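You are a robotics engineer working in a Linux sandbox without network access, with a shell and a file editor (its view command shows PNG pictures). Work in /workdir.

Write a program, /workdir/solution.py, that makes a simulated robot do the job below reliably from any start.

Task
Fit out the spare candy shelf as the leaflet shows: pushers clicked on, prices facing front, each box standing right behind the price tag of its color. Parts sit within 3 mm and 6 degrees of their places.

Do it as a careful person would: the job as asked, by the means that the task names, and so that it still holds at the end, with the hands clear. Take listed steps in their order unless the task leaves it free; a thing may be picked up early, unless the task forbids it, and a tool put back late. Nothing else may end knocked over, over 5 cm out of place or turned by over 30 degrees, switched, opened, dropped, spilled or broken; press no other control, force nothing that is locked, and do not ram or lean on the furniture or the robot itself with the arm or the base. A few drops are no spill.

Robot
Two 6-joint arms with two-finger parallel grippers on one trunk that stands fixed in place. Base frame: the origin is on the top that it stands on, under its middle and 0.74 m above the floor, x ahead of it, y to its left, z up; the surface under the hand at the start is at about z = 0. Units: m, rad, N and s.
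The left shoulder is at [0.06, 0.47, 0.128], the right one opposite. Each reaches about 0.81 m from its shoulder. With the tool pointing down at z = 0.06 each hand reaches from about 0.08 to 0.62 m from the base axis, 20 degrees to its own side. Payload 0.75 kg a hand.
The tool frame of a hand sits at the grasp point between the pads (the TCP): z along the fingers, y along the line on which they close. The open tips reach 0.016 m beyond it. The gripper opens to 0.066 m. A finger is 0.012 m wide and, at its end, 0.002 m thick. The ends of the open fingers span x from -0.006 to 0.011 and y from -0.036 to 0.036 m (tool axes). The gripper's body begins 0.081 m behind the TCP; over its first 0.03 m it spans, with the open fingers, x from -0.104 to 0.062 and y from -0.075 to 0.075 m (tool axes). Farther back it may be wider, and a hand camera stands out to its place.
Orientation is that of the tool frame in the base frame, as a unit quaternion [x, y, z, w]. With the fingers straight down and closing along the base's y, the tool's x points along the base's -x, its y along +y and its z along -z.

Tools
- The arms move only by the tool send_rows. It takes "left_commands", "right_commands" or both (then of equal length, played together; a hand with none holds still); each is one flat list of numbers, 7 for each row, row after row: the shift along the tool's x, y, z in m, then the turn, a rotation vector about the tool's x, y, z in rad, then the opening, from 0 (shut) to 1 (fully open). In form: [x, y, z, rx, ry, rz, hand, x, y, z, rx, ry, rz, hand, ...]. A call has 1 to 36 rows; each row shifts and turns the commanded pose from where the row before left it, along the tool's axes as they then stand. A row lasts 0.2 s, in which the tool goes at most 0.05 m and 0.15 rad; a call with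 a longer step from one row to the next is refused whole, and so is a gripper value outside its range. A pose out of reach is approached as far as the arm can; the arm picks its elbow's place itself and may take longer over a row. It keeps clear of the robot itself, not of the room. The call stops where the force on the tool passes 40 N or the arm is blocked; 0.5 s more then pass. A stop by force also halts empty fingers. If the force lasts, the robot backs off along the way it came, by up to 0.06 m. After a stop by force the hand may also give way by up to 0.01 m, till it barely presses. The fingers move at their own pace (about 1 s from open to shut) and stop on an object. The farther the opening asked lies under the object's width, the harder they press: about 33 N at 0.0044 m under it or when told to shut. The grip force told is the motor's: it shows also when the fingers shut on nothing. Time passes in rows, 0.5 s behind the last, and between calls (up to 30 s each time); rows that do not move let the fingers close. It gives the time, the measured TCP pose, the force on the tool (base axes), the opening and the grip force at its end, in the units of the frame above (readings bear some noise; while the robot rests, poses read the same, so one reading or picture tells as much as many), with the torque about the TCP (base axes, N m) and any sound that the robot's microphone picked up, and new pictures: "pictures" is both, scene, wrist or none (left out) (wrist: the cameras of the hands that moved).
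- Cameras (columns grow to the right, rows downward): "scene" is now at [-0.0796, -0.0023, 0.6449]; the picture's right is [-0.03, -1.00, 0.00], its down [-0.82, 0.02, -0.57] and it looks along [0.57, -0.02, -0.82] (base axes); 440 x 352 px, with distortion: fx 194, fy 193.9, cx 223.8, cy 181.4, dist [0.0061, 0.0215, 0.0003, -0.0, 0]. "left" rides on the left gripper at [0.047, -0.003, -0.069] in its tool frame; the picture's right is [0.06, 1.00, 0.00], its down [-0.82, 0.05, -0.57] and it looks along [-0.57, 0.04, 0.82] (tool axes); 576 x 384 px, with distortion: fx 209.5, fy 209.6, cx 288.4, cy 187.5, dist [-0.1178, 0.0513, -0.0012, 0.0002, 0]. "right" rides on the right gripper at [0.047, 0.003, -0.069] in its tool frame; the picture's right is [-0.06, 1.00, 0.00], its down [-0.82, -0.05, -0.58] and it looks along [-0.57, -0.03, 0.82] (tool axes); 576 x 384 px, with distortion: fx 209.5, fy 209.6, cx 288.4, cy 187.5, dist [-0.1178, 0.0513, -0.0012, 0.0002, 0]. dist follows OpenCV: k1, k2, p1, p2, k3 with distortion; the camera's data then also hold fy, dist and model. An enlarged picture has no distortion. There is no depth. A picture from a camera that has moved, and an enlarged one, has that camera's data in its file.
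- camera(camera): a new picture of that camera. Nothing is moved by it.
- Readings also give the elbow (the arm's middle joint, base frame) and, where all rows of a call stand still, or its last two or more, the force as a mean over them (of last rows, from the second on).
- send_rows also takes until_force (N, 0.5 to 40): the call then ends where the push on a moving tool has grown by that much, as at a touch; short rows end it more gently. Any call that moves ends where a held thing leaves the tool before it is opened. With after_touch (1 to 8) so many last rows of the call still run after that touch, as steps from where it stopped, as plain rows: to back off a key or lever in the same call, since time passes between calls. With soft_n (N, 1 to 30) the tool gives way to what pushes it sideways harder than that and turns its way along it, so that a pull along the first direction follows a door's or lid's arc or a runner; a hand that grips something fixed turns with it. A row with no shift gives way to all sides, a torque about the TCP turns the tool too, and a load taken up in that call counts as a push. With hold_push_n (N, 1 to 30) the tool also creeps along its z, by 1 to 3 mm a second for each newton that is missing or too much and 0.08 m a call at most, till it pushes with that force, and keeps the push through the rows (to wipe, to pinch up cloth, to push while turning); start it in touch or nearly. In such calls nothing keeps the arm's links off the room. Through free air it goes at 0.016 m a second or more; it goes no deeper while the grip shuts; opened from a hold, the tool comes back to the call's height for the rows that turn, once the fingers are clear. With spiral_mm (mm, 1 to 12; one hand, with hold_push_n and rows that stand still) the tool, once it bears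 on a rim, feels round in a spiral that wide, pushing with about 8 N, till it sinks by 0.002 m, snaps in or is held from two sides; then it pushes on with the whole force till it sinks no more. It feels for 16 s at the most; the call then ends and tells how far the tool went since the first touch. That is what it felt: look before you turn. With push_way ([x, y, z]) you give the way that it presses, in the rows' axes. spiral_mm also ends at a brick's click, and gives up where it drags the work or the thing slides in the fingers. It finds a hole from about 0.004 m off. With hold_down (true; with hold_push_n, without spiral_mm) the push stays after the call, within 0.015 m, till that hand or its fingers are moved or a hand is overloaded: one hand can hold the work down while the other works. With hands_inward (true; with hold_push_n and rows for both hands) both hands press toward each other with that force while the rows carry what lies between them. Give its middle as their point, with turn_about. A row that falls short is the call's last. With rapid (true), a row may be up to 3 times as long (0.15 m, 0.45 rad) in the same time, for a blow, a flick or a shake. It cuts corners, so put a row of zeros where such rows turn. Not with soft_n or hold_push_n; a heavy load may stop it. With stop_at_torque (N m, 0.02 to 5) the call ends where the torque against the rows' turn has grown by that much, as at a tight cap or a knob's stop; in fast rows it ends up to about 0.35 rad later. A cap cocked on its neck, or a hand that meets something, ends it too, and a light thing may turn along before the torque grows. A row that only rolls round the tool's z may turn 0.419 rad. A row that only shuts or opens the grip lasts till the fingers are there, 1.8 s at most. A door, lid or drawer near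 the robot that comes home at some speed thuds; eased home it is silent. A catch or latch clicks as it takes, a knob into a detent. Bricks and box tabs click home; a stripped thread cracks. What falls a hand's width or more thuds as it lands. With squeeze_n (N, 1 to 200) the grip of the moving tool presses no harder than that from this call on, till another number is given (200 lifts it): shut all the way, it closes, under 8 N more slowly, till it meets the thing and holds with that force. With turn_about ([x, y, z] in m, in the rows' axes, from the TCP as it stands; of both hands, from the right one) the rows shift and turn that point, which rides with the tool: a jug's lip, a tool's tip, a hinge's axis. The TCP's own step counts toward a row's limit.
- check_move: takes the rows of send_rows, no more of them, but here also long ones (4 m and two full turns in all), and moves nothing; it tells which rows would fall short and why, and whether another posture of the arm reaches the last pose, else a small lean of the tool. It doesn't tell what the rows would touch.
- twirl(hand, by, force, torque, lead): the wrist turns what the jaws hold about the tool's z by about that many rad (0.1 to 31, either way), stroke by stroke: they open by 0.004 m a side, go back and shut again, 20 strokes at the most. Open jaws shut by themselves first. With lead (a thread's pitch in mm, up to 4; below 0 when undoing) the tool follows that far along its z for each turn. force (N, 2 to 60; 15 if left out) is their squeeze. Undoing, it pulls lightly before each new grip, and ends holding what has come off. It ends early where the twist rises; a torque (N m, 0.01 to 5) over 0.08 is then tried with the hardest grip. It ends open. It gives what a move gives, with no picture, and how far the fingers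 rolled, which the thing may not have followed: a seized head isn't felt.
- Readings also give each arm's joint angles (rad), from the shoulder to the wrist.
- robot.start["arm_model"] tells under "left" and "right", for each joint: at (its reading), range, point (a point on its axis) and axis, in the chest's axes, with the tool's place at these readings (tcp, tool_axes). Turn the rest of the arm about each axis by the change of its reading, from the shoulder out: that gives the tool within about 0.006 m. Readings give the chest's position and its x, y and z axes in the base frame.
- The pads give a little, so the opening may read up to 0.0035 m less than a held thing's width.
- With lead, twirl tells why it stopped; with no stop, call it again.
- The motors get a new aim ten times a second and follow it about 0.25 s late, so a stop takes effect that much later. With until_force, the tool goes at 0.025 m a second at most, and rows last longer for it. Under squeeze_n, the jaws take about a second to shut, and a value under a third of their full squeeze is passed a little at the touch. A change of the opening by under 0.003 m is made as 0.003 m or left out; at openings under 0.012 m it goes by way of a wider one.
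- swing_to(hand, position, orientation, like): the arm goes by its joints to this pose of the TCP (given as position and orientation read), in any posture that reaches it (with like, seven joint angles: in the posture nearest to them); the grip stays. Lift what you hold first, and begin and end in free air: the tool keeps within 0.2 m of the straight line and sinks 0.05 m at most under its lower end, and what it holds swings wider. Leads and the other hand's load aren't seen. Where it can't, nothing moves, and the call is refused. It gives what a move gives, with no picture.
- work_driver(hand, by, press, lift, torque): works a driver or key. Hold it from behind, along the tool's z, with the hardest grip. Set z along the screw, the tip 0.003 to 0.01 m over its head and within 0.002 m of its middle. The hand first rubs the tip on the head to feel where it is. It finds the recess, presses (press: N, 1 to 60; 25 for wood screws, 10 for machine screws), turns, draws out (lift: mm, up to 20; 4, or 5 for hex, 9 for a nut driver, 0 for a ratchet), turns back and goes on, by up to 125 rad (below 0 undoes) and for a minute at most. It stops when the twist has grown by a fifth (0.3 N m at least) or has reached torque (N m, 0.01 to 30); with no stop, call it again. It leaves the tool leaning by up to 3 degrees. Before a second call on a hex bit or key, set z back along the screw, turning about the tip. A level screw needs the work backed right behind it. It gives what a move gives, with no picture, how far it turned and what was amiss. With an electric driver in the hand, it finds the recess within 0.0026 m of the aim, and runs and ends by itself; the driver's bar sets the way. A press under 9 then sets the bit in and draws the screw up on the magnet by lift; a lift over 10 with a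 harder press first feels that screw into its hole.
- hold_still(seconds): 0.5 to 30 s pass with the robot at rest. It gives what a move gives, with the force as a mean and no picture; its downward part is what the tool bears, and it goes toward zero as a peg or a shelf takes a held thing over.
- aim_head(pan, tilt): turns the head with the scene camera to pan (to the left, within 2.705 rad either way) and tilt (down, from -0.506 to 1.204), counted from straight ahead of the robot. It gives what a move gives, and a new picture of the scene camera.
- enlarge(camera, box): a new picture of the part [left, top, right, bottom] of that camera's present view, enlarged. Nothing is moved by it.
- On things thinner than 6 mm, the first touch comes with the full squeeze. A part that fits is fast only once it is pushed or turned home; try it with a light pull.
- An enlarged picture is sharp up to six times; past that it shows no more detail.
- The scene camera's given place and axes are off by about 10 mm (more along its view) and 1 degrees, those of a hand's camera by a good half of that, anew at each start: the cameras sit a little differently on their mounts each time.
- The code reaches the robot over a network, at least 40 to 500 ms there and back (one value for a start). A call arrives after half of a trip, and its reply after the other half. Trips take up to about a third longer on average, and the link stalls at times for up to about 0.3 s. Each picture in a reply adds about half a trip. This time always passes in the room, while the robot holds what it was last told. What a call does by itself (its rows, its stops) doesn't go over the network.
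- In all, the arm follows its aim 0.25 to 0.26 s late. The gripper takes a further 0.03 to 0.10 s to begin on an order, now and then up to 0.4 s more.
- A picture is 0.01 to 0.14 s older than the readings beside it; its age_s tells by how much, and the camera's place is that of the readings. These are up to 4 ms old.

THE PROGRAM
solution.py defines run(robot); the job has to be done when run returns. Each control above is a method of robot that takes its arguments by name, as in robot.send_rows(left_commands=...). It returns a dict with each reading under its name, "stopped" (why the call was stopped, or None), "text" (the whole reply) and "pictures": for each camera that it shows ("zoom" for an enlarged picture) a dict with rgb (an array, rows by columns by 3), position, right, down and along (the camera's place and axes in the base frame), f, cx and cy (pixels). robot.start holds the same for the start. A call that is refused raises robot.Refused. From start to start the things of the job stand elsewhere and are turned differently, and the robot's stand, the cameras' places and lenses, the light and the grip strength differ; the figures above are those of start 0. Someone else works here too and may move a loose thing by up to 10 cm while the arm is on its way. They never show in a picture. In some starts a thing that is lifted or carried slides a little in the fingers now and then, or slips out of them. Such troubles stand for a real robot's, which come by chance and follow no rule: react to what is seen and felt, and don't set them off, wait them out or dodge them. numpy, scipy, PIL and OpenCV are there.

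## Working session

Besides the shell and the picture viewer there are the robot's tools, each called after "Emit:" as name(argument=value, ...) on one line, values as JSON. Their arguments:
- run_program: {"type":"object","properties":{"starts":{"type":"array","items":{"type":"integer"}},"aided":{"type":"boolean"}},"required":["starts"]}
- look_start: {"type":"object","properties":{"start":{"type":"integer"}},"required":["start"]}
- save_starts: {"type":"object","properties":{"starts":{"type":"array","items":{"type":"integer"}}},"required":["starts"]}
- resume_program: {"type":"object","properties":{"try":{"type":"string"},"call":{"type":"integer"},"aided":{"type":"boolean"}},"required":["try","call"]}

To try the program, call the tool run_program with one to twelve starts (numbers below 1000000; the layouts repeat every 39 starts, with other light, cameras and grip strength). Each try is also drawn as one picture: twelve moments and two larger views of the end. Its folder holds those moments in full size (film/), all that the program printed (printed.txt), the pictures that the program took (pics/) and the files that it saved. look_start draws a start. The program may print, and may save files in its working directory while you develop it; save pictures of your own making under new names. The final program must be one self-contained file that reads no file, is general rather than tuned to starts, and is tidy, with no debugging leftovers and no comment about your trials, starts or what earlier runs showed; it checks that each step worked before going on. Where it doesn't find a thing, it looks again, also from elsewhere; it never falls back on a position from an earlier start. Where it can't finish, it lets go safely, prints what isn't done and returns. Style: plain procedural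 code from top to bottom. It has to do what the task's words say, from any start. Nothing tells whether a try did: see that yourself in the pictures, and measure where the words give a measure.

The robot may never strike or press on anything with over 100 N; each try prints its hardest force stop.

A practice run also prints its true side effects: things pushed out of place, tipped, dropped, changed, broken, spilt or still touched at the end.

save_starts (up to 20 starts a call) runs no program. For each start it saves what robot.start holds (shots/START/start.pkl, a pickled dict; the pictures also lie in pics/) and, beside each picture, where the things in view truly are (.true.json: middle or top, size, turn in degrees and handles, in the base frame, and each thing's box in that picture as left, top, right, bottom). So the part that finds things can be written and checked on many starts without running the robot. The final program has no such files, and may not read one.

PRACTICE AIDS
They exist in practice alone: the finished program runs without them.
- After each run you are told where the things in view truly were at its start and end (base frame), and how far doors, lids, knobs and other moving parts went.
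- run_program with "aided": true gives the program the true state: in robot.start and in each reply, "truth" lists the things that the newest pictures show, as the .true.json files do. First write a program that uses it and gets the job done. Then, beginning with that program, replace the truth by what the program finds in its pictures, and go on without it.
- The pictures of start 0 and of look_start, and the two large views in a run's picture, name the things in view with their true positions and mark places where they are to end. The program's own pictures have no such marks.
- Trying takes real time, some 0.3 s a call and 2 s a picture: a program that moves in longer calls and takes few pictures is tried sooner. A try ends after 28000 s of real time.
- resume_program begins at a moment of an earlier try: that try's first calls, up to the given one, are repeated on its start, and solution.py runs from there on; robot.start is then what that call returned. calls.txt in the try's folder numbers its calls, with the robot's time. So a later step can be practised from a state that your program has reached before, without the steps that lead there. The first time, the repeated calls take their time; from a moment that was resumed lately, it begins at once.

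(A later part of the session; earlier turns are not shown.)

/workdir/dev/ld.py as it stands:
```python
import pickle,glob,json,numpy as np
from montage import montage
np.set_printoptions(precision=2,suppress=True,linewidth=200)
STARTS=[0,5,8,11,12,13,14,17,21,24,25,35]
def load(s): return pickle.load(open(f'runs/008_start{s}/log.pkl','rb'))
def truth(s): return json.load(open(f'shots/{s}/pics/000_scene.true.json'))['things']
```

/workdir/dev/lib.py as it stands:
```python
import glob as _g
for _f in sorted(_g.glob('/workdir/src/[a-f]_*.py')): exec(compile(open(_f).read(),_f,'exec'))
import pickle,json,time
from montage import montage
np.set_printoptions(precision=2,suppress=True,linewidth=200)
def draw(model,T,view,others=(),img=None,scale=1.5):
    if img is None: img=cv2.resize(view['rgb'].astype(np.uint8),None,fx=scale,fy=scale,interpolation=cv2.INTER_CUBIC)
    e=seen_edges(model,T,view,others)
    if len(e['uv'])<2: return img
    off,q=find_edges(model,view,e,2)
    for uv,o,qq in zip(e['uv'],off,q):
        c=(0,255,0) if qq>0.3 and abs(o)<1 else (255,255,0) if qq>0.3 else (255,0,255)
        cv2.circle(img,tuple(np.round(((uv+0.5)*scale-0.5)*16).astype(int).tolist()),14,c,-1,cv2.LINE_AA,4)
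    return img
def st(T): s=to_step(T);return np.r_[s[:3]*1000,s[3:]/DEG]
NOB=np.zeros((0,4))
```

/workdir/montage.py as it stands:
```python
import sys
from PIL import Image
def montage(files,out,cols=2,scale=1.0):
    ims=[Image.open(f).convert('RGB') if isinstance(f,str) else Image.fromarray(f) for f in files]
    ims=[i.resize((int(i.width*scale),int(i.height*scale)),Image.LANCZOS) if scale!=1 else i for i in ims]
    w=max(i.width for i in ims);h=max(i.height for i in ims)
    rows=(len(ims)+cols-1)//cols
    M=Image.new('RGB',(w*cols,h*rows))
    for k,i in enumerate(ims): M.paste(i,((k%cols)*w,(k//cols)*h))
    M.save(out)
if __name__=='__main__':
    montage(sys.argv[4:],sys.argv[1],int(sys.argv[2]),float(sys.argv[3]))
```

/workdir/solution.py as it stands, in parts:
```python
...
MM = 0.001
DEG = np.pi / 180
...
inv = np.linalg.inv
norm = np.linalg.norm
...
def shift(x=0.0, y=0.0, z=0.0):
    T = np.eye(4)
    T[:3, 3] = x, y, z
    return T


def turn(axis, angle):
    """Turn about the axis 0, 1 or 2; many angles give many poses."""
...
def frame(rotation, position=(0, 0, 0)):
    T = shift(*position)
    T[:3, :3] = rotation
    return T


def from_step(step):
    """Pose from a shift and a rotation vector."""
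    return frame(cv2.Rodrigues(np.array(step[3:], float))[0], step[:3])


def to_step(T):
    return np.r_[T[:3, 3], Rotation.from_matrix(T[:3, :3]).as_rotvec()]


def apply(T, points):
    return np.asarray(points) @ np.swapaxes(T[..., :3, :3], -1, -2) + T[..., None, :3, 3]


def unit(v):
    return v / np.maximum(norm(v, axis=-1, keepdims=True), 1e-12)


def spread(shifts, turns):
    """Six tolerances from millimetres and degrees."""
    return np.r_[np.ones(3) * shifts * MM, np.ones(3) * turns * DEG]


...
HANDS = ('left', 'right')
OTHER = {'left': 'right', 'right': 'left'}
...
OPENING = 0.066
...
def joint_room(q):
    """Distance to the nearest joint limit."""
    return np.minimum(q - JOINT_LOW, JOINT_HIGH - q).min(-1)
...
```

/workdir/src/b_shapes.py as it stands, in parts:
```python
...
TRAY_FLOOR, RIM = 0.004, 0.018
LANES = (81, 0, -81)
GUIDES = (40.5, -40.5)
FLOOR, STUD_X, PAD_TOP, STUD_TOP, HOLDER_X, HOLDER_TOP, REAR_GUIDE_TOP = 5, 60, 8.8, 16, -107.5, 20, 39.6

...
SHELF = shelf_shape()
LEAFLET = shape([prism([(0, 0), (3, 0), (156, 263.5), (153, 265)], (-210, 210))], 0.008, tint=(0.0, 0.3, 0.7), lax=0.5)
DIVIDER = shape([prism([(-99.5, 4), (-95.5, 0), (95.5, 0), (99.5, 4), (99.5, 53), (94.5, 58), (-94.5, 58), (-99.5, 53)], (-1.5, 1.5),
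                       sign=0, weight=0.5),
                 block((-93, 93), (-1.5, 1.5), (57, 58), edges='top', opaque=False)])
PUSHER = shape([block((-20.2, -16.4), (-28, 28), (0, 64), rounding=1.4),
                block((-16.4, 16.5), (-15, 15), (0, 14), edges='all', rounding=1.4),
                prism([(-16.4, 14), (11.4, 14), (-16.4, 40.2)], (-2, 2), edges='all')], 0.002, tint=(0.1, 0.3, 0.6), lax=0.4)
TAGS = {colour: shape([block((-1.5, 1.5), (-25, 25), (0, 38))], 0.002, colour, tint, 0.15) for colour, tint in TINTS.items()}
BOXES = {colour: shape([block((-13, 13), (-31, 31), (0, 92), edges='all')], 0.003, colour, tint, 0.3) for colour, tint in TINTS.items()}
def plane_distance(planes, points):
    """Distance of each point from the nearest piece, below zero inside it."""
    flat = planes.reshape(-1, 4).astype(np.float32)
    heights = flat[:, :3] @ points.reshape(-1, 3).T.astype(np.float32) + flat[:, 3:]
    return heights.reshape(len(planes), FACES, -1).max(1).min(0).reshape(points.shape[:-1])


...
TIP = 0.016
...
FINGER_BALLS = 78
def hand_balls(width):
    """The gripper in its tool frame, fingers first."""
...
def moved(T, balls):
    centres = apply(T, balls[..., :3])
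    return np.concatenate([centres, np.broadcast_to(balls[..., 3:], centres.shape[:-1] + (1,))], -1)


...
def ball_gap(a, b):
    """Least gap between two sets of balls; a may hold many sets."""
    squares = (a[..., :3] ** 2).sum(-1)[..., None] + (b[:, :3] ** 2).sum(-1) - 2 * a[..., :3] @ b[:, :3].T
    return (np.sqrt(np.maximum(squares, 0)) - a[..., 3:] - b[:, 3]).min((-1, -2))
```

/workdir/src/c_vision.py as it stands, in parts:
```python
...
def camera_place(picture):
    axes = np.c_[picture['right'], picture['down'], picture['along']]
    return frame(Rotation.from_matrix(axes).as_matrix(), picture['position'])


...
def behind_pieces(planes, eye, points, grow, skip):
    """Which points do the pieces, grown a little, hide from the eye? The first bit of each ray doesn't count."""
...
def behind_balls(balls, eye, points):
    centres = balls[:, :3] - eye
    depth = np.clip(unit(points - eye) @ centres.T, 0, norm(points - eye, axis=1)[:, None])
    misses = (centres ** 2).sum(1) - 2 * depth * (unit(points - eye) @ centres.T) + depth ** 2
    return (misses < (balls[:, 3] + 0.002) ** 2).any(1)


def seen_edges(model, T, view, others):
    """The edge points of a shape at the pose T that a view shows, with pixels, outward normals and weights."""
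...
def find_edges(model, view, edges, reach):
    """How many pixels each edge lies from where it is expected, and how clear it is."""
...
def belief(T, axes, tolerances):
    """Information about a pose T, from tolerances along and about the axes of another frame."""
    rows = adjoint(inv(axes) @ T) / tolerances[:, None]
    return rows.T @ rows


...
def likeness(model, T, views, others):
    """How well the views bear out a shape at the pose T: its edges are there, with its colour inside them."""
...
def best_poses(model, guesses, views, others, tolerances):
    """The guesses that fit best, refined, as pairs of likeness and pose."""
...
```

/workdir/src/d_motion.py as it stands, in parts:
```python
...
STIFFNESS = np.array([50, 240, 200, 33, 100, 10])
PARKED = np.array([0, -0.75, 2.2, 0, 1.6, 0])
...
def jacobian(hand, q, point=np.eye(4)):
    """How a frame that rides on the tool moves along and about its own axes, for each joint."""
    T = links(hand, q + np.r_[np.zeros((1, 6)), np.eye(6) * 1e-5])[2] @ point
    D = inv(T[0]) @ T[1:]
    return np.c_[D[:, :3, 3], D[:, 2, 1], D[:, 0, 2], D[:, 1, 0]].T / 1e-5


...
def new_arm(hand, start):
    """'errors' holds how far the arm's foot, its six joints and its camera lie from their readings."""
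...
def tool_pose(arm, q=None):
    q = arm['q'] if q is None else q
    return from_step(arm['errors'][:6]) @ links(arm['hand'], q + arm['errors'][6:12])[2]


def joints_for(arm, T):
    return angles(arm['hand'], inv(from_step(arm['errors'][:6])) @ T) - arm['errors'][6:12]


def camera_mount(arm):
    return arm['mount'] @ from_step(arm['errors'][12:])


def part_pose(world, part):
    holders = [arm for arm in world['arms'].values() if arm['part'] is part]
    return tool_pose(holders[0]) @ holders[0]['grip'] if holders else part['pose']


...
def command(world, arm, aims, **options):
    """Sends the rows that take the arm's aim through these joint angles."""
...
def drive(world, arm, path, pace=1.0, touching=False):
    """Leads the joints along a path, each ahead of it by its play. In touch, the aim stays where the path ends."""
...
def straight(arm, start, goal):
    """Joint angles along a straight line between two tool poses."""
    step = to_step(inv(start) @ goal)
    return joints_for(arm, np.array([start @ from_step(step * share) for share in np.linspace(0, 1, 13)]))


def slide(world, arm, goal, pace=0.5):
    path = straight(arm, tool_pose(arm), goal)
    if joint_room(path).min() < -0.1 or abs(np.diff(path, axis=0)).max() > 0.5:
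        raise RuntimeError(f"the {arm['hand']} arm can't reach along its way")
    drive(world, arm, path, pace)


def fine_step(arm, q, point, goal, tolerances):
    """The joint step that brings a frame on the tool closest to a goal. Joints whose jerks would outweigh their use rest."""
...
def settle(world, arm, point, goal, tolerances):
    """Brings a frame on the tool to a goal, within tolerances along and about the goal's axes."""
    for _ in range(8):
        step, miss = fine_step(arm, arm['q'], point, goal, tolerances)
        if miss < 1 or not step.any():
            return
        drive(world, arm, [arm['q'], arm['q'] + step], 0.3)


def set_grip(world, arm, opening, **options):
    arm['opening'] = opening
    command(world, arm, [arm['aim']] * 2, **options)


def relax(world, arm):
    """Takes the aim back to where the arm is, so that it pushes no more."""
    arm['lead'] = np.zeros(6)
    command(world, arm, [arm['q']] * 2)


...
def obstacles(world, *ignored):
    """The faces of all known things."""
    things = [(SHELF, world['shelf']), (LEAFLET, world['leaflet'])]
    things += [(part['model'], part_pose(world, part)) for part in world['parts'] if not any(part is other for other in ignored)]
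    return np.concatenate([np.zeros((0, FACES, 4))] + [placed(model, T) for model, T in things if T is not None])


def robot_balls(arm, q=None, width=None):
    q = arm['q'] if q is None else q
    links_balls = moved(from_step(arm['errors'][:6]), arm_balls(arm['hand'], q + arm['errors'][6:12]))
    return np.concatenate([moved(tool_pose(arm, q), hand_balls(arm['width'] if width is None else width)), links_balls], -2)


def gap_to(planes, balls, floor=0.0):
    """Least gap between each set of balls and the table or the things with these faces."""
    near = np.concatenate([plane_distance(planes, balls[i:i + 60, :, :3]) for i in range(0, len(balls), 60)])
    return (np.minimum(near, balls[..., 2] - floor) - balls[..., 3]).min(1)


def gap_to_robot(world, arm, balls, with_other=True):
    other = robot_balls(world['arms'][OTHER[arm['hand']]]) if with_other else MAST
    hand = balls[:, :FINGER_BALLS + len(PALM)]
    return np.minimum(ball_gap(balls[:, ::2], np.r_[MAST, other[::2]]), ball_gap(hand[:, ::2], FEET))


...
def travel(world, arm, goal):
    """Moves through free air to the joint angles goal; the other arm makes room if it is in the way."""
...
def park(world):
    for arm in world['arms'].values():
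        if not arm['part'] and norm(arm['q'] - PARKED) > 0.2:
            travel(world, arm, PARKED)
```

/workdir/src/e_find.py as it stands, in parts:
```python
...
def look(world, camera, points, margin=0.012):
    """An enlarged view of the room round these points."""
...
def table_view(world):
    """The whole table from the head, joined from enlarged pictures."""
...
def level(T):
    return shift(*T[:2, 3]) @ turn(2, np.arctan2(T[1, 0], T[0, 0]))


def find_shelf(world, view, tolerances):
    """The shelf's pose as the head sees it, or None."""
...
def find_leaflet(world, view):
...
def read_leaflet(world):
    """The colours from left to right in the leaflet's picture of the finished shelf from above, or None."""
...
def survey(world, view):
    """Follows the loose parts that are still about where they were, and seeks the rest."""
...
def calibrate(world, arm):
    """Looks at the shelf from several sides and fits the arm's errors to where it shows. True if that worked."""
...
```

```bash
cd /workdir && cat > src/f_skills.py <<'E'


# ---------------------------------------------------------------- ways to hold the parts (millimetres)

STAND_OFF = 0.06
LIFT = 0.07


def pinches(closing, width, outward, tips, leans=range(-60, 61, 15), cost=0.0):
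    """Grasps that close along one axis, with the fingertips at one of these places, coming from outward or leaning."""
    grasps = []
    for tip, lean, flip in itertools.product(tips, leans, (1, -1)):
        inward = -Rotation.from_rotvec(closing * lean * DEG).apply(outward)
        pose = frame(np.c_[np.cross(flip * closing, inward), flip * closing, inward], np.array(tip) * MM) @ shift(-0.002, 0, -TIP)
        grasps.append((pose, width * MM, cost + abs(lean) / 120))
    return grasps


def grasp_table(model, grasps):
    poses, widths, costs = map(np.array, zip(*grasps))
    openings = np.minimum(widths + 0.014, OPENING)
    balls = moved(poses, np.array([hand_balls(opening) for opening in openings]))
    keep = (plane_distance(model['planes'], balls[..., :3]) - balls[..., 3]).min(1) > 0.001
    costs = costs + norm(apply(poses, [TIP * Z / 2])[:, 0] - model['middle'], axis=1) / 0.04
    return dict(poses=poses[keep], widths=widths[keep], openings=openings[keep], balls=balls[keep], costs=costs[keep])


def both(grasps_on):
    return grasps_on(1) + grasps_on(-1)


DIVIDER_GRASPS = grasp_table(DIVIDER, pinches(Y, 3, Z, [(x, 0, 37) for x in (-50, -25, 0, 25, 50)])
                             + pinches(Y, 3, -Z, [(x, 0, 21) for x in (-35, 0, 35)])
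                             + both(lambda s: pinches(Z, 58, s * Y, [(x, -s * 0.8, 29) for x in (-20, 0, 20)], [0], 2)))
PUSHER_GRASPS = grasp_table(PUSHER, pinches(X, 3.8, Z, [(-18.3, y, 45) for y in (-12, 0, 12)])
                            + both(lambda s: pinches(X, 3.8, s * Y, [(-18.3, s * 11, z) for z in (28, 48)]))
                            + pinches(Y, 30, X, [(-4, 0, 7)], range(-45, 46, 15), 0.5) + pinches(Y, 30, -Z, [(0, 0, 13)], cost=1)
                            + pinches(Y, 56, -X, [(-8, 0, 30)], cost=2))
TAG_GRASPS = grasp_table(TAGS['red'], pinches(X, 3, Z, [(0, y, z) for y in (-10, 0, 10) for z in (22, 26)])
                         + pinches(X, 3, -Z, [(0, 0, 15)]) + both(lambda s: pinches(X, 3, s * Y, [(0, s * 9, 19)]))
                         + both(lambda s: pinches(Y, 50, s * X, [(-s * 0.8, 0, z) for z in (12, 19, 26)], [0], 2))
                         + both(lambda s: pinches(Z, 38, s * X, [(-s * 0.8, y, 19) for y in (-12, 0, 12)], [0], 2)))
BOX_GRASPS = grasp_table(BOXES['red'], pinches(X, 26, Z, [(0, y, z) for y in (-12, 0, 12) for z in (66, 72)])
                         + pinches(X, 26, -Z, [(0, 0, 24)]) + both(lambda s: pinches(X, 26, s * Y, [(0, s * 6, z) for z in (26, 66)]))
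                         + both(lambda s: pinches(Y, 62, s * X, [(-s * 7, 0, z) for z in (34, 46, 58)], (-30, 0, 30), 3)))

# For each kind: the heights over the shelf's foot at which it is carried in, meets what guides it, and rests.
KINDS = {
    'divider': dict(grasps=DIVIDER_GRASPS, turns=(0, np.pi), squeeze=200, entry=0.074, rims=(0.0396, 0.0218), seat=0.005,
                    tolerances=spread([0.5, 0.25, 1.2], [0.8, 0.6, 0.12])),
    'pusher': dict(grasps=PUSHER_GRASPS, turns=(0,), squeeze=200, entry=0.074, rims=(0.016,), seat=0.0088,
                   tolerances=spread([0.25, 0.25, 1.2], [0.8, 0.8, 0.8])),
    'tag': dict(grasps=TAG_GRASPS, turns=(0,), squeeze=200, entry=0.05, rims=(0.02,), seat=0.004,
                tolerances=spread([0.25, 0.3, 1.2], [0.6, 1.0, 0.4])),
    'box': dict(grasps=BOX_GRASPS, turns=(0, np.pi), squeeze=9, entry=0.072, rims=(0.0218,), seat=0.005,
                tolerances=spread([0.5, 0.7, 1.5], [0.7, 0.7, 0.7])),
}


# ---------------------------------------------------------------- choosing the grasps

def awkwardness(q):
    return 0.25 / np.maximum(joint_room(q) + 0.1, 0.01)


def grasp_costs(world, arm, part, T, lift):
    """How awkward each grasp is with the part at the pose T; infinite where the hand can't come, go or lift."""
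    grasps = KINDS[part['kind']]['grasps']
    tools = T @ grasps['poses']
    q = joints_for(arm, np.array([tools, tools @ shift(z=-STAND_OFF / 2), tools @ shift(z=-STAND_OFF), shift(z=lift) @ tools]))
    costs = np.full(len(tools), np.inf)
    planes, ground = obstacles(world, part), apply(T, part['model']['corners'])[:, 2].min()
    for i in np.flatnonzero((joint_room(q).min(0) > 0.03) & (abs(q - q[0]).max((0, 2)) < 0.9)):
        balls = robot_balls(arm, q[:, i], grasps['openings'][i])
        gap = min(gap_to(planes, balls[:, :FINGER_BALLS], min(ground, TRAY_FLOOR) - 0.002).min(),
                  gap_to(planes, balls[:, FINGER_BALLS:], RIM).min() - 0.004, gap_to_robot(world, arm, balls, False).min() - 0.01)
        if gap > 0.001:
            costs[i] = grasps['costs'][i] + awkwardness(q[:, i]).max() + 0.003 / gap
    return costs


def seats(world, part, place):
    kind = KINDS[part['kind']]
    return [world['shelf'] @ shift(*place, kind['seat']) @ turn(2, angle) for angle in kind['turns']]


def placing_costs(world, arm, part, place):
    kind = KINDS[part['kind']]
    return np.array([grasp_costs(world, arm, part, T, kind['entry'] - kind['seat']) for T in seats(world, part, place)])


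def sharing_costs(grasps):
    """For each two grasps, how awkward it is for both hands to hold the part at once."""
    if 'sharing' not in grasps:
        balls = grasps['balls'].astype(np.float32)
        gaps = np.array([ball_gap(balls, one) for one in balls])
        grasps['sharing'] = np.where(gaps > 0.004, 4 + 0.02 / np.maximum(gaps, 0.004), np.inf)
    return grasps['sharing']


MEETINGS = np.array([frame(R, place) for R in Rotation.random(900, 0).as_matrix()
                     for place in ((0.22, 0, 0.2), (0.3, 0, 0.2), (0.28, 0.08, 0.22), (0.28, -0.08, 0.22))])


def meeting(world, part, giver, held, taken):
    """Joint angles at which the giver offers the part, held by the tool pose held, for the other hand's grasp taken."""
    taker, grasps = world['arms'][OTHER[giver['hand']]], KINDS[part['kind']]['grasps']
    poses = MEETINGS @ shift(*-part['model']['middle'])
    tools = poses @ held, poses @ grasps['poses'][taken]
    q = np.array([joints_for(arm, np.array([T, T @ shift(z=-STAND_OFF)])) for arm, T in zip((giver, taker), tools)])
    costs = awkwardness(q).max(1).sum(0) + sum(T[:, 2, 2] for T in tools) + 0.15 * abs(q[:, 0, :, 3]).sum(0)
    costs[(joint_room(q).min((0, 1)) < 0.15) | (abs(q[:, 0] - q[:, 1]).max((0, 2)) > 0.9)] = np.inf
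    planes = obstacles(world, part)
    for i in np.argsort(costs)[:min(40, np.isfinite(costs).sum())]:
        mine, theirs = robot_balls(giver, q[0, :, i], 0.03), robot_balls(taker, q[1, :, i], 0.03)
        if (min(gap_to(planes, mine, RIM).min(), gap_to(planes, theirs, RIM).min(), gap_to_robot(world, giver, mine, False).min(),
                gap_to_robot(world, taker, theirs, False).min()) > 0.025
                and ball_gap(mine[:, FINGER_BALLS:], theirs[0, FINGER_BALLS:]).min() > 0.015):
            return q[0, 0, i]
    return None


def plan(world, part, place):
    """The cheapest chain of (hand, grasp) that takes the part from where it is to its place, with its cost."""
    arms, grasps = world['arms'], KINDS[part['kind']]['grasps']
    first, last = {}, {}
    for hand, arm in arms.items():
        last[hand] = placing_costs(world, arm, part, place).min(0)
        if holder(world, part):
            first[hand] = np.where((arm['part'] is part) & (np.arange(len(last[hand])) == arm.get('grasp')), 0, np.inf)
        else:
            first[hand] = grasp_costs(world, arm, part, part['pose'], LIFT) + part['shunned'].get(hand, 0)
    chains = [((first[hand] + last[hand]).min(), [(hand, (first[hand] + last[hand]).argmin())]) for hand in HANDS]
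    for hand in HANDS if min(chains)[0] > 9 else ():
        other, sharing = OTHER[hand], sharing_costs(grasps)
        once = first[hand][:, None] + sharing
        onward = sharing + last[hand] + grasps['costs'][:, None] + 1
        for ends, tail in ((last[other], False), (onward.min(1), True)):
            total = once + ends
            for i, j in zip(*np.unravel_index(np.argsort(total, None)[:40], total.shape)):
                chains.append((total[i, j], [(hand, i), (other, j)] + [(hand, onward[j].argmin())] * tail))
    for cost, chain in sorted(chains, key=lambda item: item[0]):
        if cost < np.inf and all(meeting(world, part, arms[hand], grasps['poses'][i], j) is not None
                                 for (hand, i), (_, j) in zip(chain, chain[1:])):
            return cost, chain
    return np.inf, []


# ---------------------------------------------------------------- taking a part

IN_THE_HAND = spread([5, 1.2, 5], [1, 8, 1])


def holder(world, part):
    return next((arm for arm in world['arms'].values() if arm['part'] is part), None)


def rise(world, arm, height):
    """Goes straight up, as far as the arm reaches."""
    path = straight(arm, tool_pose(arm), shift(z=height) @ tool_pose(arm))
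    count = np.cumprod(joint_room(path) > min(0, joint_room(path[0]) - 0.05)).sum()
    if count > 1:
        drive(world, arm, path[:count], 0.5)


def let_go(world, arm):
    """Opens the fingers a little and draws them back."""
    part, opening = arm['part'], min(arm['width'] + 0.015, OPENING)
    if part:
        part['pose'], arm['part'] = part_pose(world, part), None
    set_grip(world, arm, opening)
    slide(world, arm, tool_pose(arm) @ shift(z=-STAND_OFF))


def see_grip(world, arm, views):
    """Measures how the part sits in the hand, where it may have slid. Gives how sure that is."""
    model, others, tool = arm['part']['model'], obstacles(world, arm['part']), tool_pose(arm)
    expected = tool @ arm['grip']
    prior = belief(expected, tool, IN_THE_HAND)
    slid = [shift(x, 0, z) @ turn(1, angle) for x, z, angle in itertools.product((-0.008, 0, 0.008), (0, 0.008), (-0.2, 0, 0.2))]
    best = 0, expected
    for slide_by in [np.eye(4)] + slid:
        T = fit(model, expected, views, others, prior, (5, 3, 2, 1.2, 0.8, 0.6), tool @ slide_by @ arm['grip'])[0]
        best = max(best, (likeness(model, T, views, others), T), key=lambda result: result[0])
        if best[0] > 0.6:
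            break
    dbg(world, 'grip', arm['part'], best[1], views, f"like {best[0]:.2f} moved {st(inv(tool) @ best[1] @ inv(arm['grip']))}")  #dbg
    if best[0] > 0.25:
        arm['grip'] = inv(tool) @ best[1]
    return best[0]


def take(world, arm, part, index):
    """Closes a hand on a part that stands free or that the other hand offers."""
    kind, model, giver = KINDS[part['kind']], part['model'], holder(world, part)
    grasp, width = kind['grasps']['poses'][index], kind['grasps']['widths'][index]
    pose, others = part_pose(world, part), obstacles(world, part)
    set_grip(world, arm, kind['grasps']['openings'][index])
    travel(world, arm, joints_for(arm, pose @ grasp @ shift(z=-STAND_OFF)))
    for back in (0.03, 0):
        views = [look(world, arm['hand'], apply(pose, model['corners']))]
        found = best_poses(model, [pose], views, others, spread(3, 2) if giver else spread([5, 5, 2], [1, 1, 4]))
        dbg(world, 'take', part, found[0][1] if found else pose, views, f"like {found[0][0]:.2f} moved {st(inv(pose) @ found[0][1])}" if found else 'none')  #dbg
        if not found or found[0][0] < 0.3:
            slide(world, arm, pose @ grasp @ shift(z=-STAND_OFF))
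            raise RuntimeError(f"the {part['name']} is not where it was")
        pose = found[0][1]
        goal = pose @ grasp @ shift(z=-back)
        slide(world, arm, goal, 0.3)
        if norm(tool_pose(arm)[:3, 3] - goal[:3, 3]) > 0.008:
            slide(world, arm, pose @ grasp @ shift(z=-STAND_OFF))
            raise RuntimeError(f"something is in the way of the fingers at the {part['name']}")
        settle(world, arm, np.eye(4), goal, spread([1.5, 0.8, 1.5], [1, 1.5, 0.8]))
    set_grip(world, arm, 0, squeeze_n=kind['squeeze'])
    print('   closed', arm['width'], st(inv(goal) @ tool_pose(arm)))  #dbg
    if abs(arm['width'] - width + 0.001) > 0.005:
        set_grip(world, arm, kind['grasps']['openings'][index])
        slide(world, arm, goal @ shift(z=-STAND_OFF))
        raise RuntimeError(f"the fingers missed the {part['name']}")
    grip = from_step(to_step(inv(tool_pose(arm)) @ pose @ grasp) * [1, 0, 1, 0, 1, 0]) @ inv(grasp)
    if giver:
        let_go(world, giver)
    arm.update(part=part, grip=grip, grasp=index)
    if not giver:
        rise(world, arm, LIFT)
    if see_grip(world, arm, [look(world, arm['hand'], apply(part_pose(world, part), model['corners']))]) < 0.2:
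        print('   low grip likeness')  #dbg


# ---------------------------------------------------------------- setting a part into the shelf

SIGHT_TURNS = np.array([turn(2, bearing) @ turn(1, np.pi / 2 + pitch) @ turn(2, roll) @ shift(z=-distance)
                        for bearing, pitch, roll, distance in itertools.product(np.arange(0, 360, 15) * DEG, np.array([25, 40, 55]) * DEG,
                                                                                np.arange(0, 360, 45) * DEG, (0.2, 0.27))])


def watch(world, arm, points, busy):
    """Takes the hand's camera to where it sees these points from another side than the head, clear of the busy balls."""
    middle = points.mean(0)
    aside = frame(Rotation.align_vectors([Z], [CLEAR_RAY])[0].as_matrix())
    cameras = shift(*middle) @ SIGHT_TURNS @ aside
    q = joints_for(arm, cameras @ inv(camera_mount(arm)))
    i = np.flatnonzero(joint_room(q) > 0.1)
    planes, balls = obstacles(world, world['arms'][OTHER[arm['hand']]]['part']), robot_balls(arm, q[i], OPENING)
    i = i[(gap_to(planes, balls, RIM) > 0.03) & (gap_to_robot(world, arm, balls, False) > 0.03) & (ball_gap(balls[:, ::2], busy[::2]) > 0.04)]
    scores = []
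    for eye in cameras[i, :3, 3]:
        seen = ~behind_pieces(planes, eye, points, 0, 0.001) & ~behind_balls(busy, eye, points)
        apart = norm(np.cross(unit(eye - middle), unit(world['scene'][:3, 3] - middle)))
        scores.append(seen.mean() * (0.3 + apart) - 0.8 * norm(eye - middle))
    if scores:
        set_grip(world, arm, OPENING)
        travel(world, arm, q[i[np.argmax(scores - 0.03 * norm(q[i] - arm['q'], axis=1))]])


def shelf_views(world, points):
    """Views of these points from the head and the hands, each placed exactly by the shelf that it shows."""
    shelf, others = world['shelf'], obstacles(world)[len(SHELF['planes']):]
    prior = belief(shelf, shift(*points.mean(0)), spread(2, 0.4))
    views = []
    for camera in ['scene'] + [hand for hand, arm in world['arms'].items() if norm(arm['q'] - PARKED) > 0.2]:
        view = look(world, camera, points, 0.035)
        T, share, _ = fit(SHELF, shelf, [view], others, prior, (3, 2, 1.2, 0.8, 0.6))
        print('    view', camera, '%.2f' % share, st(inv(shift(*points.mean(0))) @ T @ inv(shelf) @ shift(*points.mean(0))))  #dbg
        if share > 0.25:
            view['T'] = shelf @ inv(T) @ view['T']
            views.append(view)
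    return views


def height(world, arm, q=None):
    return (tool_pose(arm, q) @ arm['grip'])[2, 3]


def lower(world, arm, seat, kind):
    """Lowers the held part in small steps, on its line till it is in its guides, until something bears it."""
    while height(world, arm) - height(world, arm, arm['aim'] - arm['lead']) < 0.004:
        now = tool_pose(arm) @ arm['grip']
        guided = now[2, 3] < min(kind['rims']) - 0.003
        goal = shift(z=-0.0025) @ (now if guided else shift(z=now[2, 3] - seat[2, 3]) @ seat)
        step = fine_step(arm, arm['q'], arm['grip'], goal, kind['tolerances'] * [1, 1, 0.4, 1, 1, 1])[0]
        if now[2, 3] < seat[2, 3] - 0.006 or not step.any():
            raise RuntimeError('nothing bears the part')
        aimed = arm['aim'] - arm['lead']
        reply = drive(world, arm, [aimed, aimed + step], 0.3, touching=True)
        print('     lower', st(inv(seat) @ tool_pose(arm) @ arm['grip']), 'lag %.1f' % (1000 * (height(world, arm) - height(world, arm, arm['aim'] - arm['lead']))), reply[arm['hand'] + '_mean force'], extra(reply))  #dbg


def press_home(world, arm, seat):
    """Pushes harder and harder from the fingertips toward the stud. True once it has clicked."""
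    for newtons in (12, 18, 24, 30, 35):
        stud = (arm['grip'] @ shift(z=0.004))[:3, 3]
        force = newtons * unit(stud - TIP / 2 * Z)
        torques = jacobian(arm['hand'], arm['q'], shift(*stud))[:3].T @ force
        reply = command(world, arm, np.array([arm['q'] + torques / STIFFNESS] * 4))
        print('     press', newtons, st(inv(seat) @ tool_pose(arm) @ arm['grip']), reply[arm['hand'] + '_mean force'], extra(reply))  #dbg
        if 'click' in reply['text']:
            return True
    return False


def set_in(world, arm, part, place):
    """Carries the held part over its place, lines it up by sight and lowers it in."""
    kind, model = KINDS[part['kind']], part['model']
    seat = seats(world, part, place)[placing_costs(world, arm, part, place)[:, arm['grasp']].argmin()]
    entry, hover, brink = (shift(z=z - kind['seat']) @ seat for z in (kind['entry'], kind['rims'][0] + 0.006, kind['rims'][0] + 0.002))
    travel(world, arm, joints_for(arm, entry @ inv(arm['grip'])))
    busy = robot_balls(arm, joints_for(arm, np.array([entry, seat]) @ inv(arm['grip']))).reshape(-1, 4)
    watch(world, world['arms'][OTHER[arm['hand']]], apply(hover, model['points'][model['points'][:, 2] < 0.02][::5]), busy)
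    see_grip(world, arm, shelf_views(world, np.r_[apply(entry, model['corners']), apply(seat, model['corners'])]))
    settle(world, arm, arm['grip'], entry, 2 * kind['tolerances'])
    for attempt in range(5):
        slide(world, arm, hover @ inv(arm['grip']), 0.25)
        settle(world, arm, arm['grip'], hover, 2 * kind['tolerances'])
        see_grip(world, arm, shelf_views(world, np.r_[apply(hover, model['corners']), apply(seat, model['corners'])]))
        settle(world, arm, arm['grip'], brink, kind['tolerances'])
        print('   brink', st(inv(brink) @ tool_pose(arm) @ arm['grip']), arm['play'] * 1000)  #dbg
        lower(world, arm, seat, kind)
        if part['kind'] == 'pusher':
            home = height(world, arm) < kind['rims'][0] + 0.001 and press_home(world, arm, seat)
        else:
            home = height(world, arm) < kind['seat'] + 0.003
        relax(world, arm)
        if home:
            break
    else:
        raise RuntimeError(f"the {part['name']} doesn't go in")
    let_go(world, arm)
    rise(world, arm, 0.04)
    views = shelf_views(world, apply(seat, model['corners']))
    found = best_poses(model, [seat], views, obstacles(world, part), spread(3, 3))
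    dbg(world, 'done', part, found[0][1] if found else seat, views, f"like {found[0][0]:.2f} off {st(inv(seat) @ found[0][1])}" if found else 'none')  #dbg
    part['pose'], part['done'] = seat, True
E
cat > src/g_main.py <<'E'


# ---------------------------------------------------------------- the job

def new_part(name, kind, model):
    return dict(name=name, kind=kind, model=model, pose=None, done=False, shunned={})


def fit_one(world, candidates, place):
    """Takes the handiest of the candidates to the place."""
    held = [part for part in candidates if holder(world, part)]
    plans = [(*plan(world, part, place), part) for part in held or candidates if part['pose'] is not None and not part['done']]
    cost, chain, part = min(plans, key=lambda item: item[0], default=(np.inf, [], None))
    print('PLAN', part and part['name'], '%.1f' % cost, [(h, int(i)) for h, i in chain], CLOCK[0])  #dbg
    if not chain:
        raise RuntimeError('no way to take it there was found')
    for hand, index in chain[len(held):]:
        giver = holder(world, part)
        if giver:
            q = meeting(world, part, giver, inv(giver['grip']), index)
            if q is None:
                raise RuntimeError('no place to pass it from hand to hand was found')
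            travel(world, giver, q)
        take(world, world['arms'][hand], part, index)
    set_in(world, holder(world, part), part, place)


def run(robot):
    robot = Spy(robot)  #dbg
    world = dict(robot=robot, arms={hand: new_arm(hand, robot.start) for hand in HANDS}, shelf=None, leaflet=None, parts=[])
    for arm in world['arms'].values():
        drive(world, arm, [arm['q'], PARKED])
    world['scene'] = camera_place(robot.aim_head(pan=0.0, tilt=HEAD_TILT)['pictures']['scene'])
    view = table_view(world)
    seen = find_shelf(world, view, spread(15, 2))
    world['shelf'] = level(seen)
    view['T'] = world['scene'] = world['shelf'] @ inv(seen) @ world['scene']
    world['leaflet'] = find_leaflet(world, view)
    colours = read_leaflet(world)
    print(colours, st(inv(world['shelf']) @ world['leaflet']))  #dbg
    dividers = [new_part('divider', 'divider', DIVIDER) for _ in GUIDES]
    pushers = [new_part('pusher', 'pusher', PUSHER) for _ in LANES]
    tags = [new_part(f'{colour} price tag', 'tag', TAGS[colour]) for colour in colours]
    boxes = [new_part(f'{colour} box', 'box', BOXES[colour]) for colour in colours]
    world['parts'] = dividers + pushers + tags + boxes
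    survey(world, view)
    dbg_survey(world, view)  #dbg
    for arm in world['arms'].values():
        print('calibrated', calibrate(world, arm), CLOCK[0])
    steps = ([(dividers, (0, y * MM)) for y in GUIDES] + [(pushers, (STUD_X * MM, y * MM)) for y in LANES]
             + [([tag], (HOLDER_X * MM, y * MM)) for tag, y in zip(tags, LANES)]
             + [([box], (BOX_X * MM, y * MM)) for box, y in zip(boxes, LANES)])
    for candidates, place in steps:
        try:
            fit_one(world, candidates, place)
        except RuntimeError as trouble:
            print('TROUBLE', trouble)
            return
    park(world)
E
cat > src/z_debug.py <<'E'


import pickle
from PIL import Image
np.set_printoptions(precision=1, suppress=True, linewidth=200)
CLOCK = [0, 0]
def st(T):
    s = to_step(T); return np.r_[s[:3] * 1000, s[3:] / DEG]
def extra(reply):
    return {k: v for k, v in reply.items() if not (k.startswith(('left_', 'right_', 'chest', 'head', 'left joints', 'right joints')) or k in ('stopped', 'text', 'clock', 'truth', 'pictures'))} or ''
class Spy:
    def __init__(self, robot): self.robot = robot; self.start = robot.start; self.Refused = robot.Refused
    def __getattr__(self, name):
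        def call(**k):
            r = getattr(self.robot, name)(**k); CLOCK[0] = r.get('clock', CLOCK[0]); CLOCK[1] += 1
            if name == 'send_rows' and (r['stopped'] or extra(r)): print('  !! call', CLOCK[1], CLOCK[0], r['stopped'], extra(r))
            return r
        return call
def draw(model, T, view, others=(), img=None):
    if img is None: img = view['rgb'].astype(np.uint8)
    e = seen_edges(model, T, view, others)
    if len(e['uv']) < 2: return img
    off, q = find_edges(model, view, e, 2)
    for uv, o, qq in zip(e['uv'], off, q):
        c = (0, 255, 0) if qq > 0.3 and abs(o) < 1 else (255, 255, 0) if qq > 0.3 else (255, 0, 255)
        cv2.circle(img, tuple(np.round(uv * 16).astype(int).tolist()), 12, c, -1, cv2.LINE_AA, 4)
    return img
def dbg(world, tag, part, T, views, text):
    name = '%04d_%s' % (CLOCK[1], tag)
    print('  ', name, part['name'], text, CLOCK[0])
    if not views: return
    ims = [draw(part['model'], T, v, obstacles(world, part)) for v in views]
    Image.fromarray(np.hstack([np.pad(i, ((0, 384 - len(i)), (0, 0), (0, 0))) if len(i) <= 384 else i for i in ims])).save(name + '.jpg', quality=90)
    pickle.dump(dict(T=T, kind=part['kind'], colour=part['model']['colour'], shelf=world['shelf'], others=obstacles(world, part), rest=obstacles(world)[len(SHELF['planes']):],
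                     arms={h: {k: v for k, v in a.items() if k != 'part'} | dict(holds=a['part'] is part) for h, a in world['arms'].items()},
                     views=[dict(rgb=v['rgb'].astype(np.uint8), f=v['f'], centre=v['centre'], T=v['T'], balls=v['balls']) for v in views]), open(name + '.pkl', 'wb'))
def dbg_survey(world, view):
    img = draw(LEAFLET, world['leaflet'], view)
    for p in world['parts']:
        if p['pose'] is None: print('  MISSING', p['name'])
        else: img = draw(p['model'], part_pose(world, p), view, obstacles(world, p), img)
    Image.fromarray(img).save('%04d_survey.jpg' % CLOCK[1], quality=90)
    pickle.dump(dict(shelf=world['shelf'], leaflet=world['leaflet'], parts=[(p['name'], p['pose'], p['done']) for p in world['parts']],
                     view=dict(rgb=view['rgb'].astype(np.uint8), f=view['f'], centre=view['centre'], T=view['T'], balls=view['balls'])), open('%04d_survey.pkl' % CLOCK[1], 'wb'))
E
cat > build.py <<'E'
import glob,sys
final='final' in sys.argv
src=''.join(open(f).read() for f in sorted(glob.glob('/workdir/src/[a-%s]_*.py'%('y' if final else 'z'))))
if final: src=''.join(l for l in src.splitlines(True) if not l.rstrip().endswith('#dbg'))
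for f in sys.argv[1:]:
    if f.endswith('.py'): src+='\n\n'+open(f).read()
open('/workdir/solution.py','w').write(src);compile(src,'solution.py','exec');print(len(src.splitlines()),'lines')
E
sed -i 's/^FLOOR, STUD_X, PAD_TOP/BOX_X = -85.9\nFLOOR, STUD_X, PAD_TOP/' src/b_shapes.py
python3 - <<'E'
s=open('/workdir/src/d_motion.py').read()
s=s.replace('''    for _ in range(8):
        step, miss = fine_step(arm, arm['q'], point, goal, tolerances)
        if miss < 1 or not step.any():
            return
''','''    pushed = 0
    for _ in range(8):
        step, miss = fine_step(arm, arm['q'], point, goal, tolerances)
        pushed = pushed + step
        if miss < 1 or not step.any() or norm(pushed - (arm['q'] - start)) > 2 * norm(step) + 0.01:
            return
''').replace("    pushed = 0\n","    start, pushed = arm['q'], 0\n")
open('/workdir/src/d_motion.py','w').write(s)
E
cat > dev/t12.py <<'E'
exec(open('dev/lib.py').read());exec(open('src/g_main.py').read());exec(open('dev/ld.py').read())
import sys
print({k:len(v['grasps']['poses']) for k,v in KINDS.items()})
def mkworld(s):
    start=pickle.load(open(f'shots/{s}/start.pkl','rb'));tr=truth(s)
    arms={h:new_arm(h,start) for h in HANDS}
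    for a in arms.values(): a['q']=PARKED
    t=[t for t in tr if 'spare' in t['name']][0];S=shift(*t['centre'][:2])@turn(2,(t['yaw']+90)*DEG)@shift(-0.006)
    w=dict(arms=arms,shelf=S,leaflet=S@shift(.146,.3),parts=[],scene=camera_place(start['pictures']['scene']))
    for t in tr:
        n=t['name'];B=shift(*t['centre'][:2],0.004)@turn(2,(t['yaw']+90)*DEG)
        if n=='lane divider': p=new_part(n,'divider',DIVIDER)
        elif n=='lane pusher':
            p=new_part(n,'pusher',PUSHER);B=B@(shift(0.002) if t['tilt']<45 else shift(0.032,0,0.0202)@turn(1,-np.pi/2))
        elif 'tag' in n: p=new_part(n,'tag',TAGS[n.split()[0]])
        elif 'box' in n: p=new_part(n,'box',BOXES[{'raisin':'red','mint':'green','fruit':'yellow'}[n.split()[0]]])
        else: continue
        p['pose']=B;w['parts'].append(p)
    return w
if __name__=='__main__':
  for s in range(int(sys.argv[1]),39,2):
    w=mkworld(s);P=w['parts'];t0=time.time();out=[]
    K=lambda k,c=None:[p for p in P if p['kind']==k and (c is None or p['model']['colour']==c)]
    cs=['red','green','yellow']
    steps=[(K('divider'),(0,y*MM)) for y in GUIDES]+[(K('pusher'),(.06,y*MM)) for y in LANES]+[(K('tag',c),(-.1075,y*MM)) for c,y in zip(cs,LANES)]+[(K('box',c),(BOX_X*MM,y*MM)) for c,y in zip(cs,LANES)]
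    for cand,place in steps:
        pl=[(*plan(w,p,place),p) for p in cand if not p['done']]
        if not pl: out.append('--');continue
        c,ch,p=min(pl,key=lambda x:x[0]);out.append('%.0f'%c+''.join(h[0] for h,i in ch))
        p['done']=True;p['pose']=seats(w,p,place)[0]
    print(s,*out,'%.0fs'%(time.time()-t0),flush=True)
E
export OMP_NUM_THREADS=1; timeout 500 python3 dev/t12.py 0 > /tmp/o0 2>&1 & timeout 500 python3 dev/t12.py 1 > /tmp/o1 2>&1; wait; cat /tmp/o0 /tmp/o1
```

```text
{'divider': 124, 'pusher': 152, 'tag': 186, 'box': 234}
0 2l 5l 3l 4l 7lr 2r 2r 2r 3r 2r 2r 3s
2 2l 2l 3l 3l 7lr 15rlr 2r 2r 3r 2r 2r 3s
4 2l 3l 3l 8lr 7lr 2r 2r 2r 3r 2r 2r 2s
6 2l 2l 3l 3l 7lr 16rlr 2r 2r 4r 2r 2r 3s
8 2l 2l 3l 8lr 7lr 16rlr 2r 2r 3r 2r 2r 2s
10 2l 3l 3l 3l 4r 2r 2r 2r 3r 2r 2r 3s
12 2l 8lr 3l 7lr 7lr inf 2r 2r 3r 2r 2r 3s
14 2l 4l 3l 8lr 7lr 2r 2r 2r 3r 2r 2r 2s
16 2l 5l 3l 4l 7lr 2r 2r 2r 3r 2r 2r 2s
18 2l 3l 3l 4l 7lr 2r 2r 2r 3r 2r 2r 2s
20 2l 5l 3l 3l 4r 2r 2r 2r 3r 2r 2r 3s
22 2l 2l 3l 8lr 8lr 15rlr 2r 2r 3r 2r 2r 3s
24 2l 4l 3l 3l 4r 2r 2r 2r 3r 2r 2r 2s
26 2l 3l 3l 3l 7lr 2r 2r 2r 3r 2r 2r 2s
28 2l 8lr 3l 4l 7lr 2r 2r 2r 3r 2r 2r 2s
30 2l 2l 3l 8lr 7lr 15rlr 2r 2r 3r 2r 2r 2s
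32 2l 8lr 3l 7lr 7lr 2r 2r 2r 2r 2r 2r 3s
34 2l 2l 3l 3l 7lr inf 2r 2r 3r 2r 2r 2s
36 2l 4l 3l 3l 8lr 2r 2r 2r 3r 2r 2r 2s
38 2l 3l 3l 3l 4l 3r 2r 2r 3r 2r 2r 3s
{'divider': 124, 'pusher': 152, 'tag': 186, 'box': 234}
1 2l 3l 3l 3l 7lr 15rlr 2r 2r 3r 2r 2r 4s
3 2l 2l 3l 3l 7lr 4r 2r 2r 3r 2r 2r 2s
5 2l 8lr 3l 4l 4r 2r 2r 2r 2r 2r 2r 3s
7 2l 4l 3l 4l 4r 2r 2r 2r 3r 2r 2r 2s
9 2l 2l 3l 3l 7lr 16rlr 2r 2r 3r 3r 2r 2s
11 2l 2l 8lr 8lr 7lr 15rlr 2r 2r 3r 2r 2r 2s
13 2l 4l 3l 3l 7lr 2r 2r 2r 3r 2r 2r 2s
15 2l 2l 8lr 8lr 7lr 15rlr 2r 2r 3r 2r 2r 3s
17 3l 8lr 3l 7lr 7lr 2r 2r 2r 2r 2r 2r 2s
19 2l 3l 3l 3l 7lr 2r 2r 2r 3r 2r 2r 3s
21 2l 2l 3l 8lr 8lr inf 3r 2r 4r 3r 2r 2s
23 2l 8lr 3l 3l 4r 2r 2r 2r 2r 2r 2r 3s
25 2l 2l 3l 8lr 7lr 4r 2r 2r 3r 3r 2r 2s
27 2l 3l 3l 3l 4r 3r 2r 2r 3r 2r 2r 2s
29 2l 8lr 3l 4r 7lr 2r 2r 2r 2r 2r 2r 3s
31 2l 2l 3l 3l 8lr 15rlr 2r 2r 3r 2r 2r 2s
33 2l 2l 3l 3l 7lr 3r 2r 2r 3r 2r 2r 2s
35 2l 2l 8lr 8lr 7lr 2r 2r 2r 3r 2r 2r 2s
37 2l 3l 3l 3l 5r 3r 2r 2r 3r 2r 2r 2s
```

```bash
cd /workdir && python3 - <<'E'
s=open('/workdir/src/f_skills.py').read()
s=s.replace("pinches(X, 3, Z, [(0, y, z) for y in (-10, 0, 10) for z in (22, 26)])","pinches(X, 3, Z, [(0, y, z) for y in (-17, -9, 0, 9, 17) for z in (22, 26)], range(-56, 57, 8))")
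s=s.replace("openings = np.minimum(widths + 0.014, OPENING)","openings = np.minimum(widths + 0.012, OPENING)")
s=s.replace("min(arm['width'] + 0.015, OPENING)","min(arm['width'] + 0.013, OPENING)")
open('/workdir/src/f_skills.py','w').write(s)
E
export OMP_NUM_THREADS=1; timeout 500 python3 dev/t12.py 0 > /tmp/o0 2>&1 & timeout 500 python3 dev/t12.py 1 > /tmp/o1 2>&1; wait; cat /tmp/o0 /tmp/o1 | awk '{printf "%s:%s,%s,%s ", $1,$7,$8,$13}'; python3 build.py
```

```text
{'divider'::'box':,234}, 0:2r,2r,3s 2:3r,2r,3s 4:2r,2r,3s 6:14rlr,2r,7s 8:15rlr,2r,3s 10:2r,2r,3s 12:inf,2r,4s 14:2r,2r,3s 16:2r,2r,3s 18:2r,2r,3s 20:2r,2r,3s 22:3r,2r,3s 24:2r,2r,3s 26:2r,2r,3s 28:2r,2r,3s 30:3r,2r,3s 32:2r,2r,3s 34:15rlr,2r,3s 36:2r,2r,3s 38:2r,2r,3s {'divider'::'box':,234}, 1:3r,2r,3s 3:3r,2r,3s 5:2r,2r,3s 7:2r,2r,3s 9:15rlr,2r,7s 11:3r,2r,3s 13:2r,2r,3s 15:3r,2r,3s 17:2r,2r,3s 19:2r,2r,3s 21:3r,2r,3s 23:2r,2r,3s 25:3r,2r,3s 27:3r,2r,3s 29:2r,2r,3s 31:5r,2r,3s 33:3r,2r,3s 35:2r,2r,3s 37:3r,2r,3s 1381 lines
```

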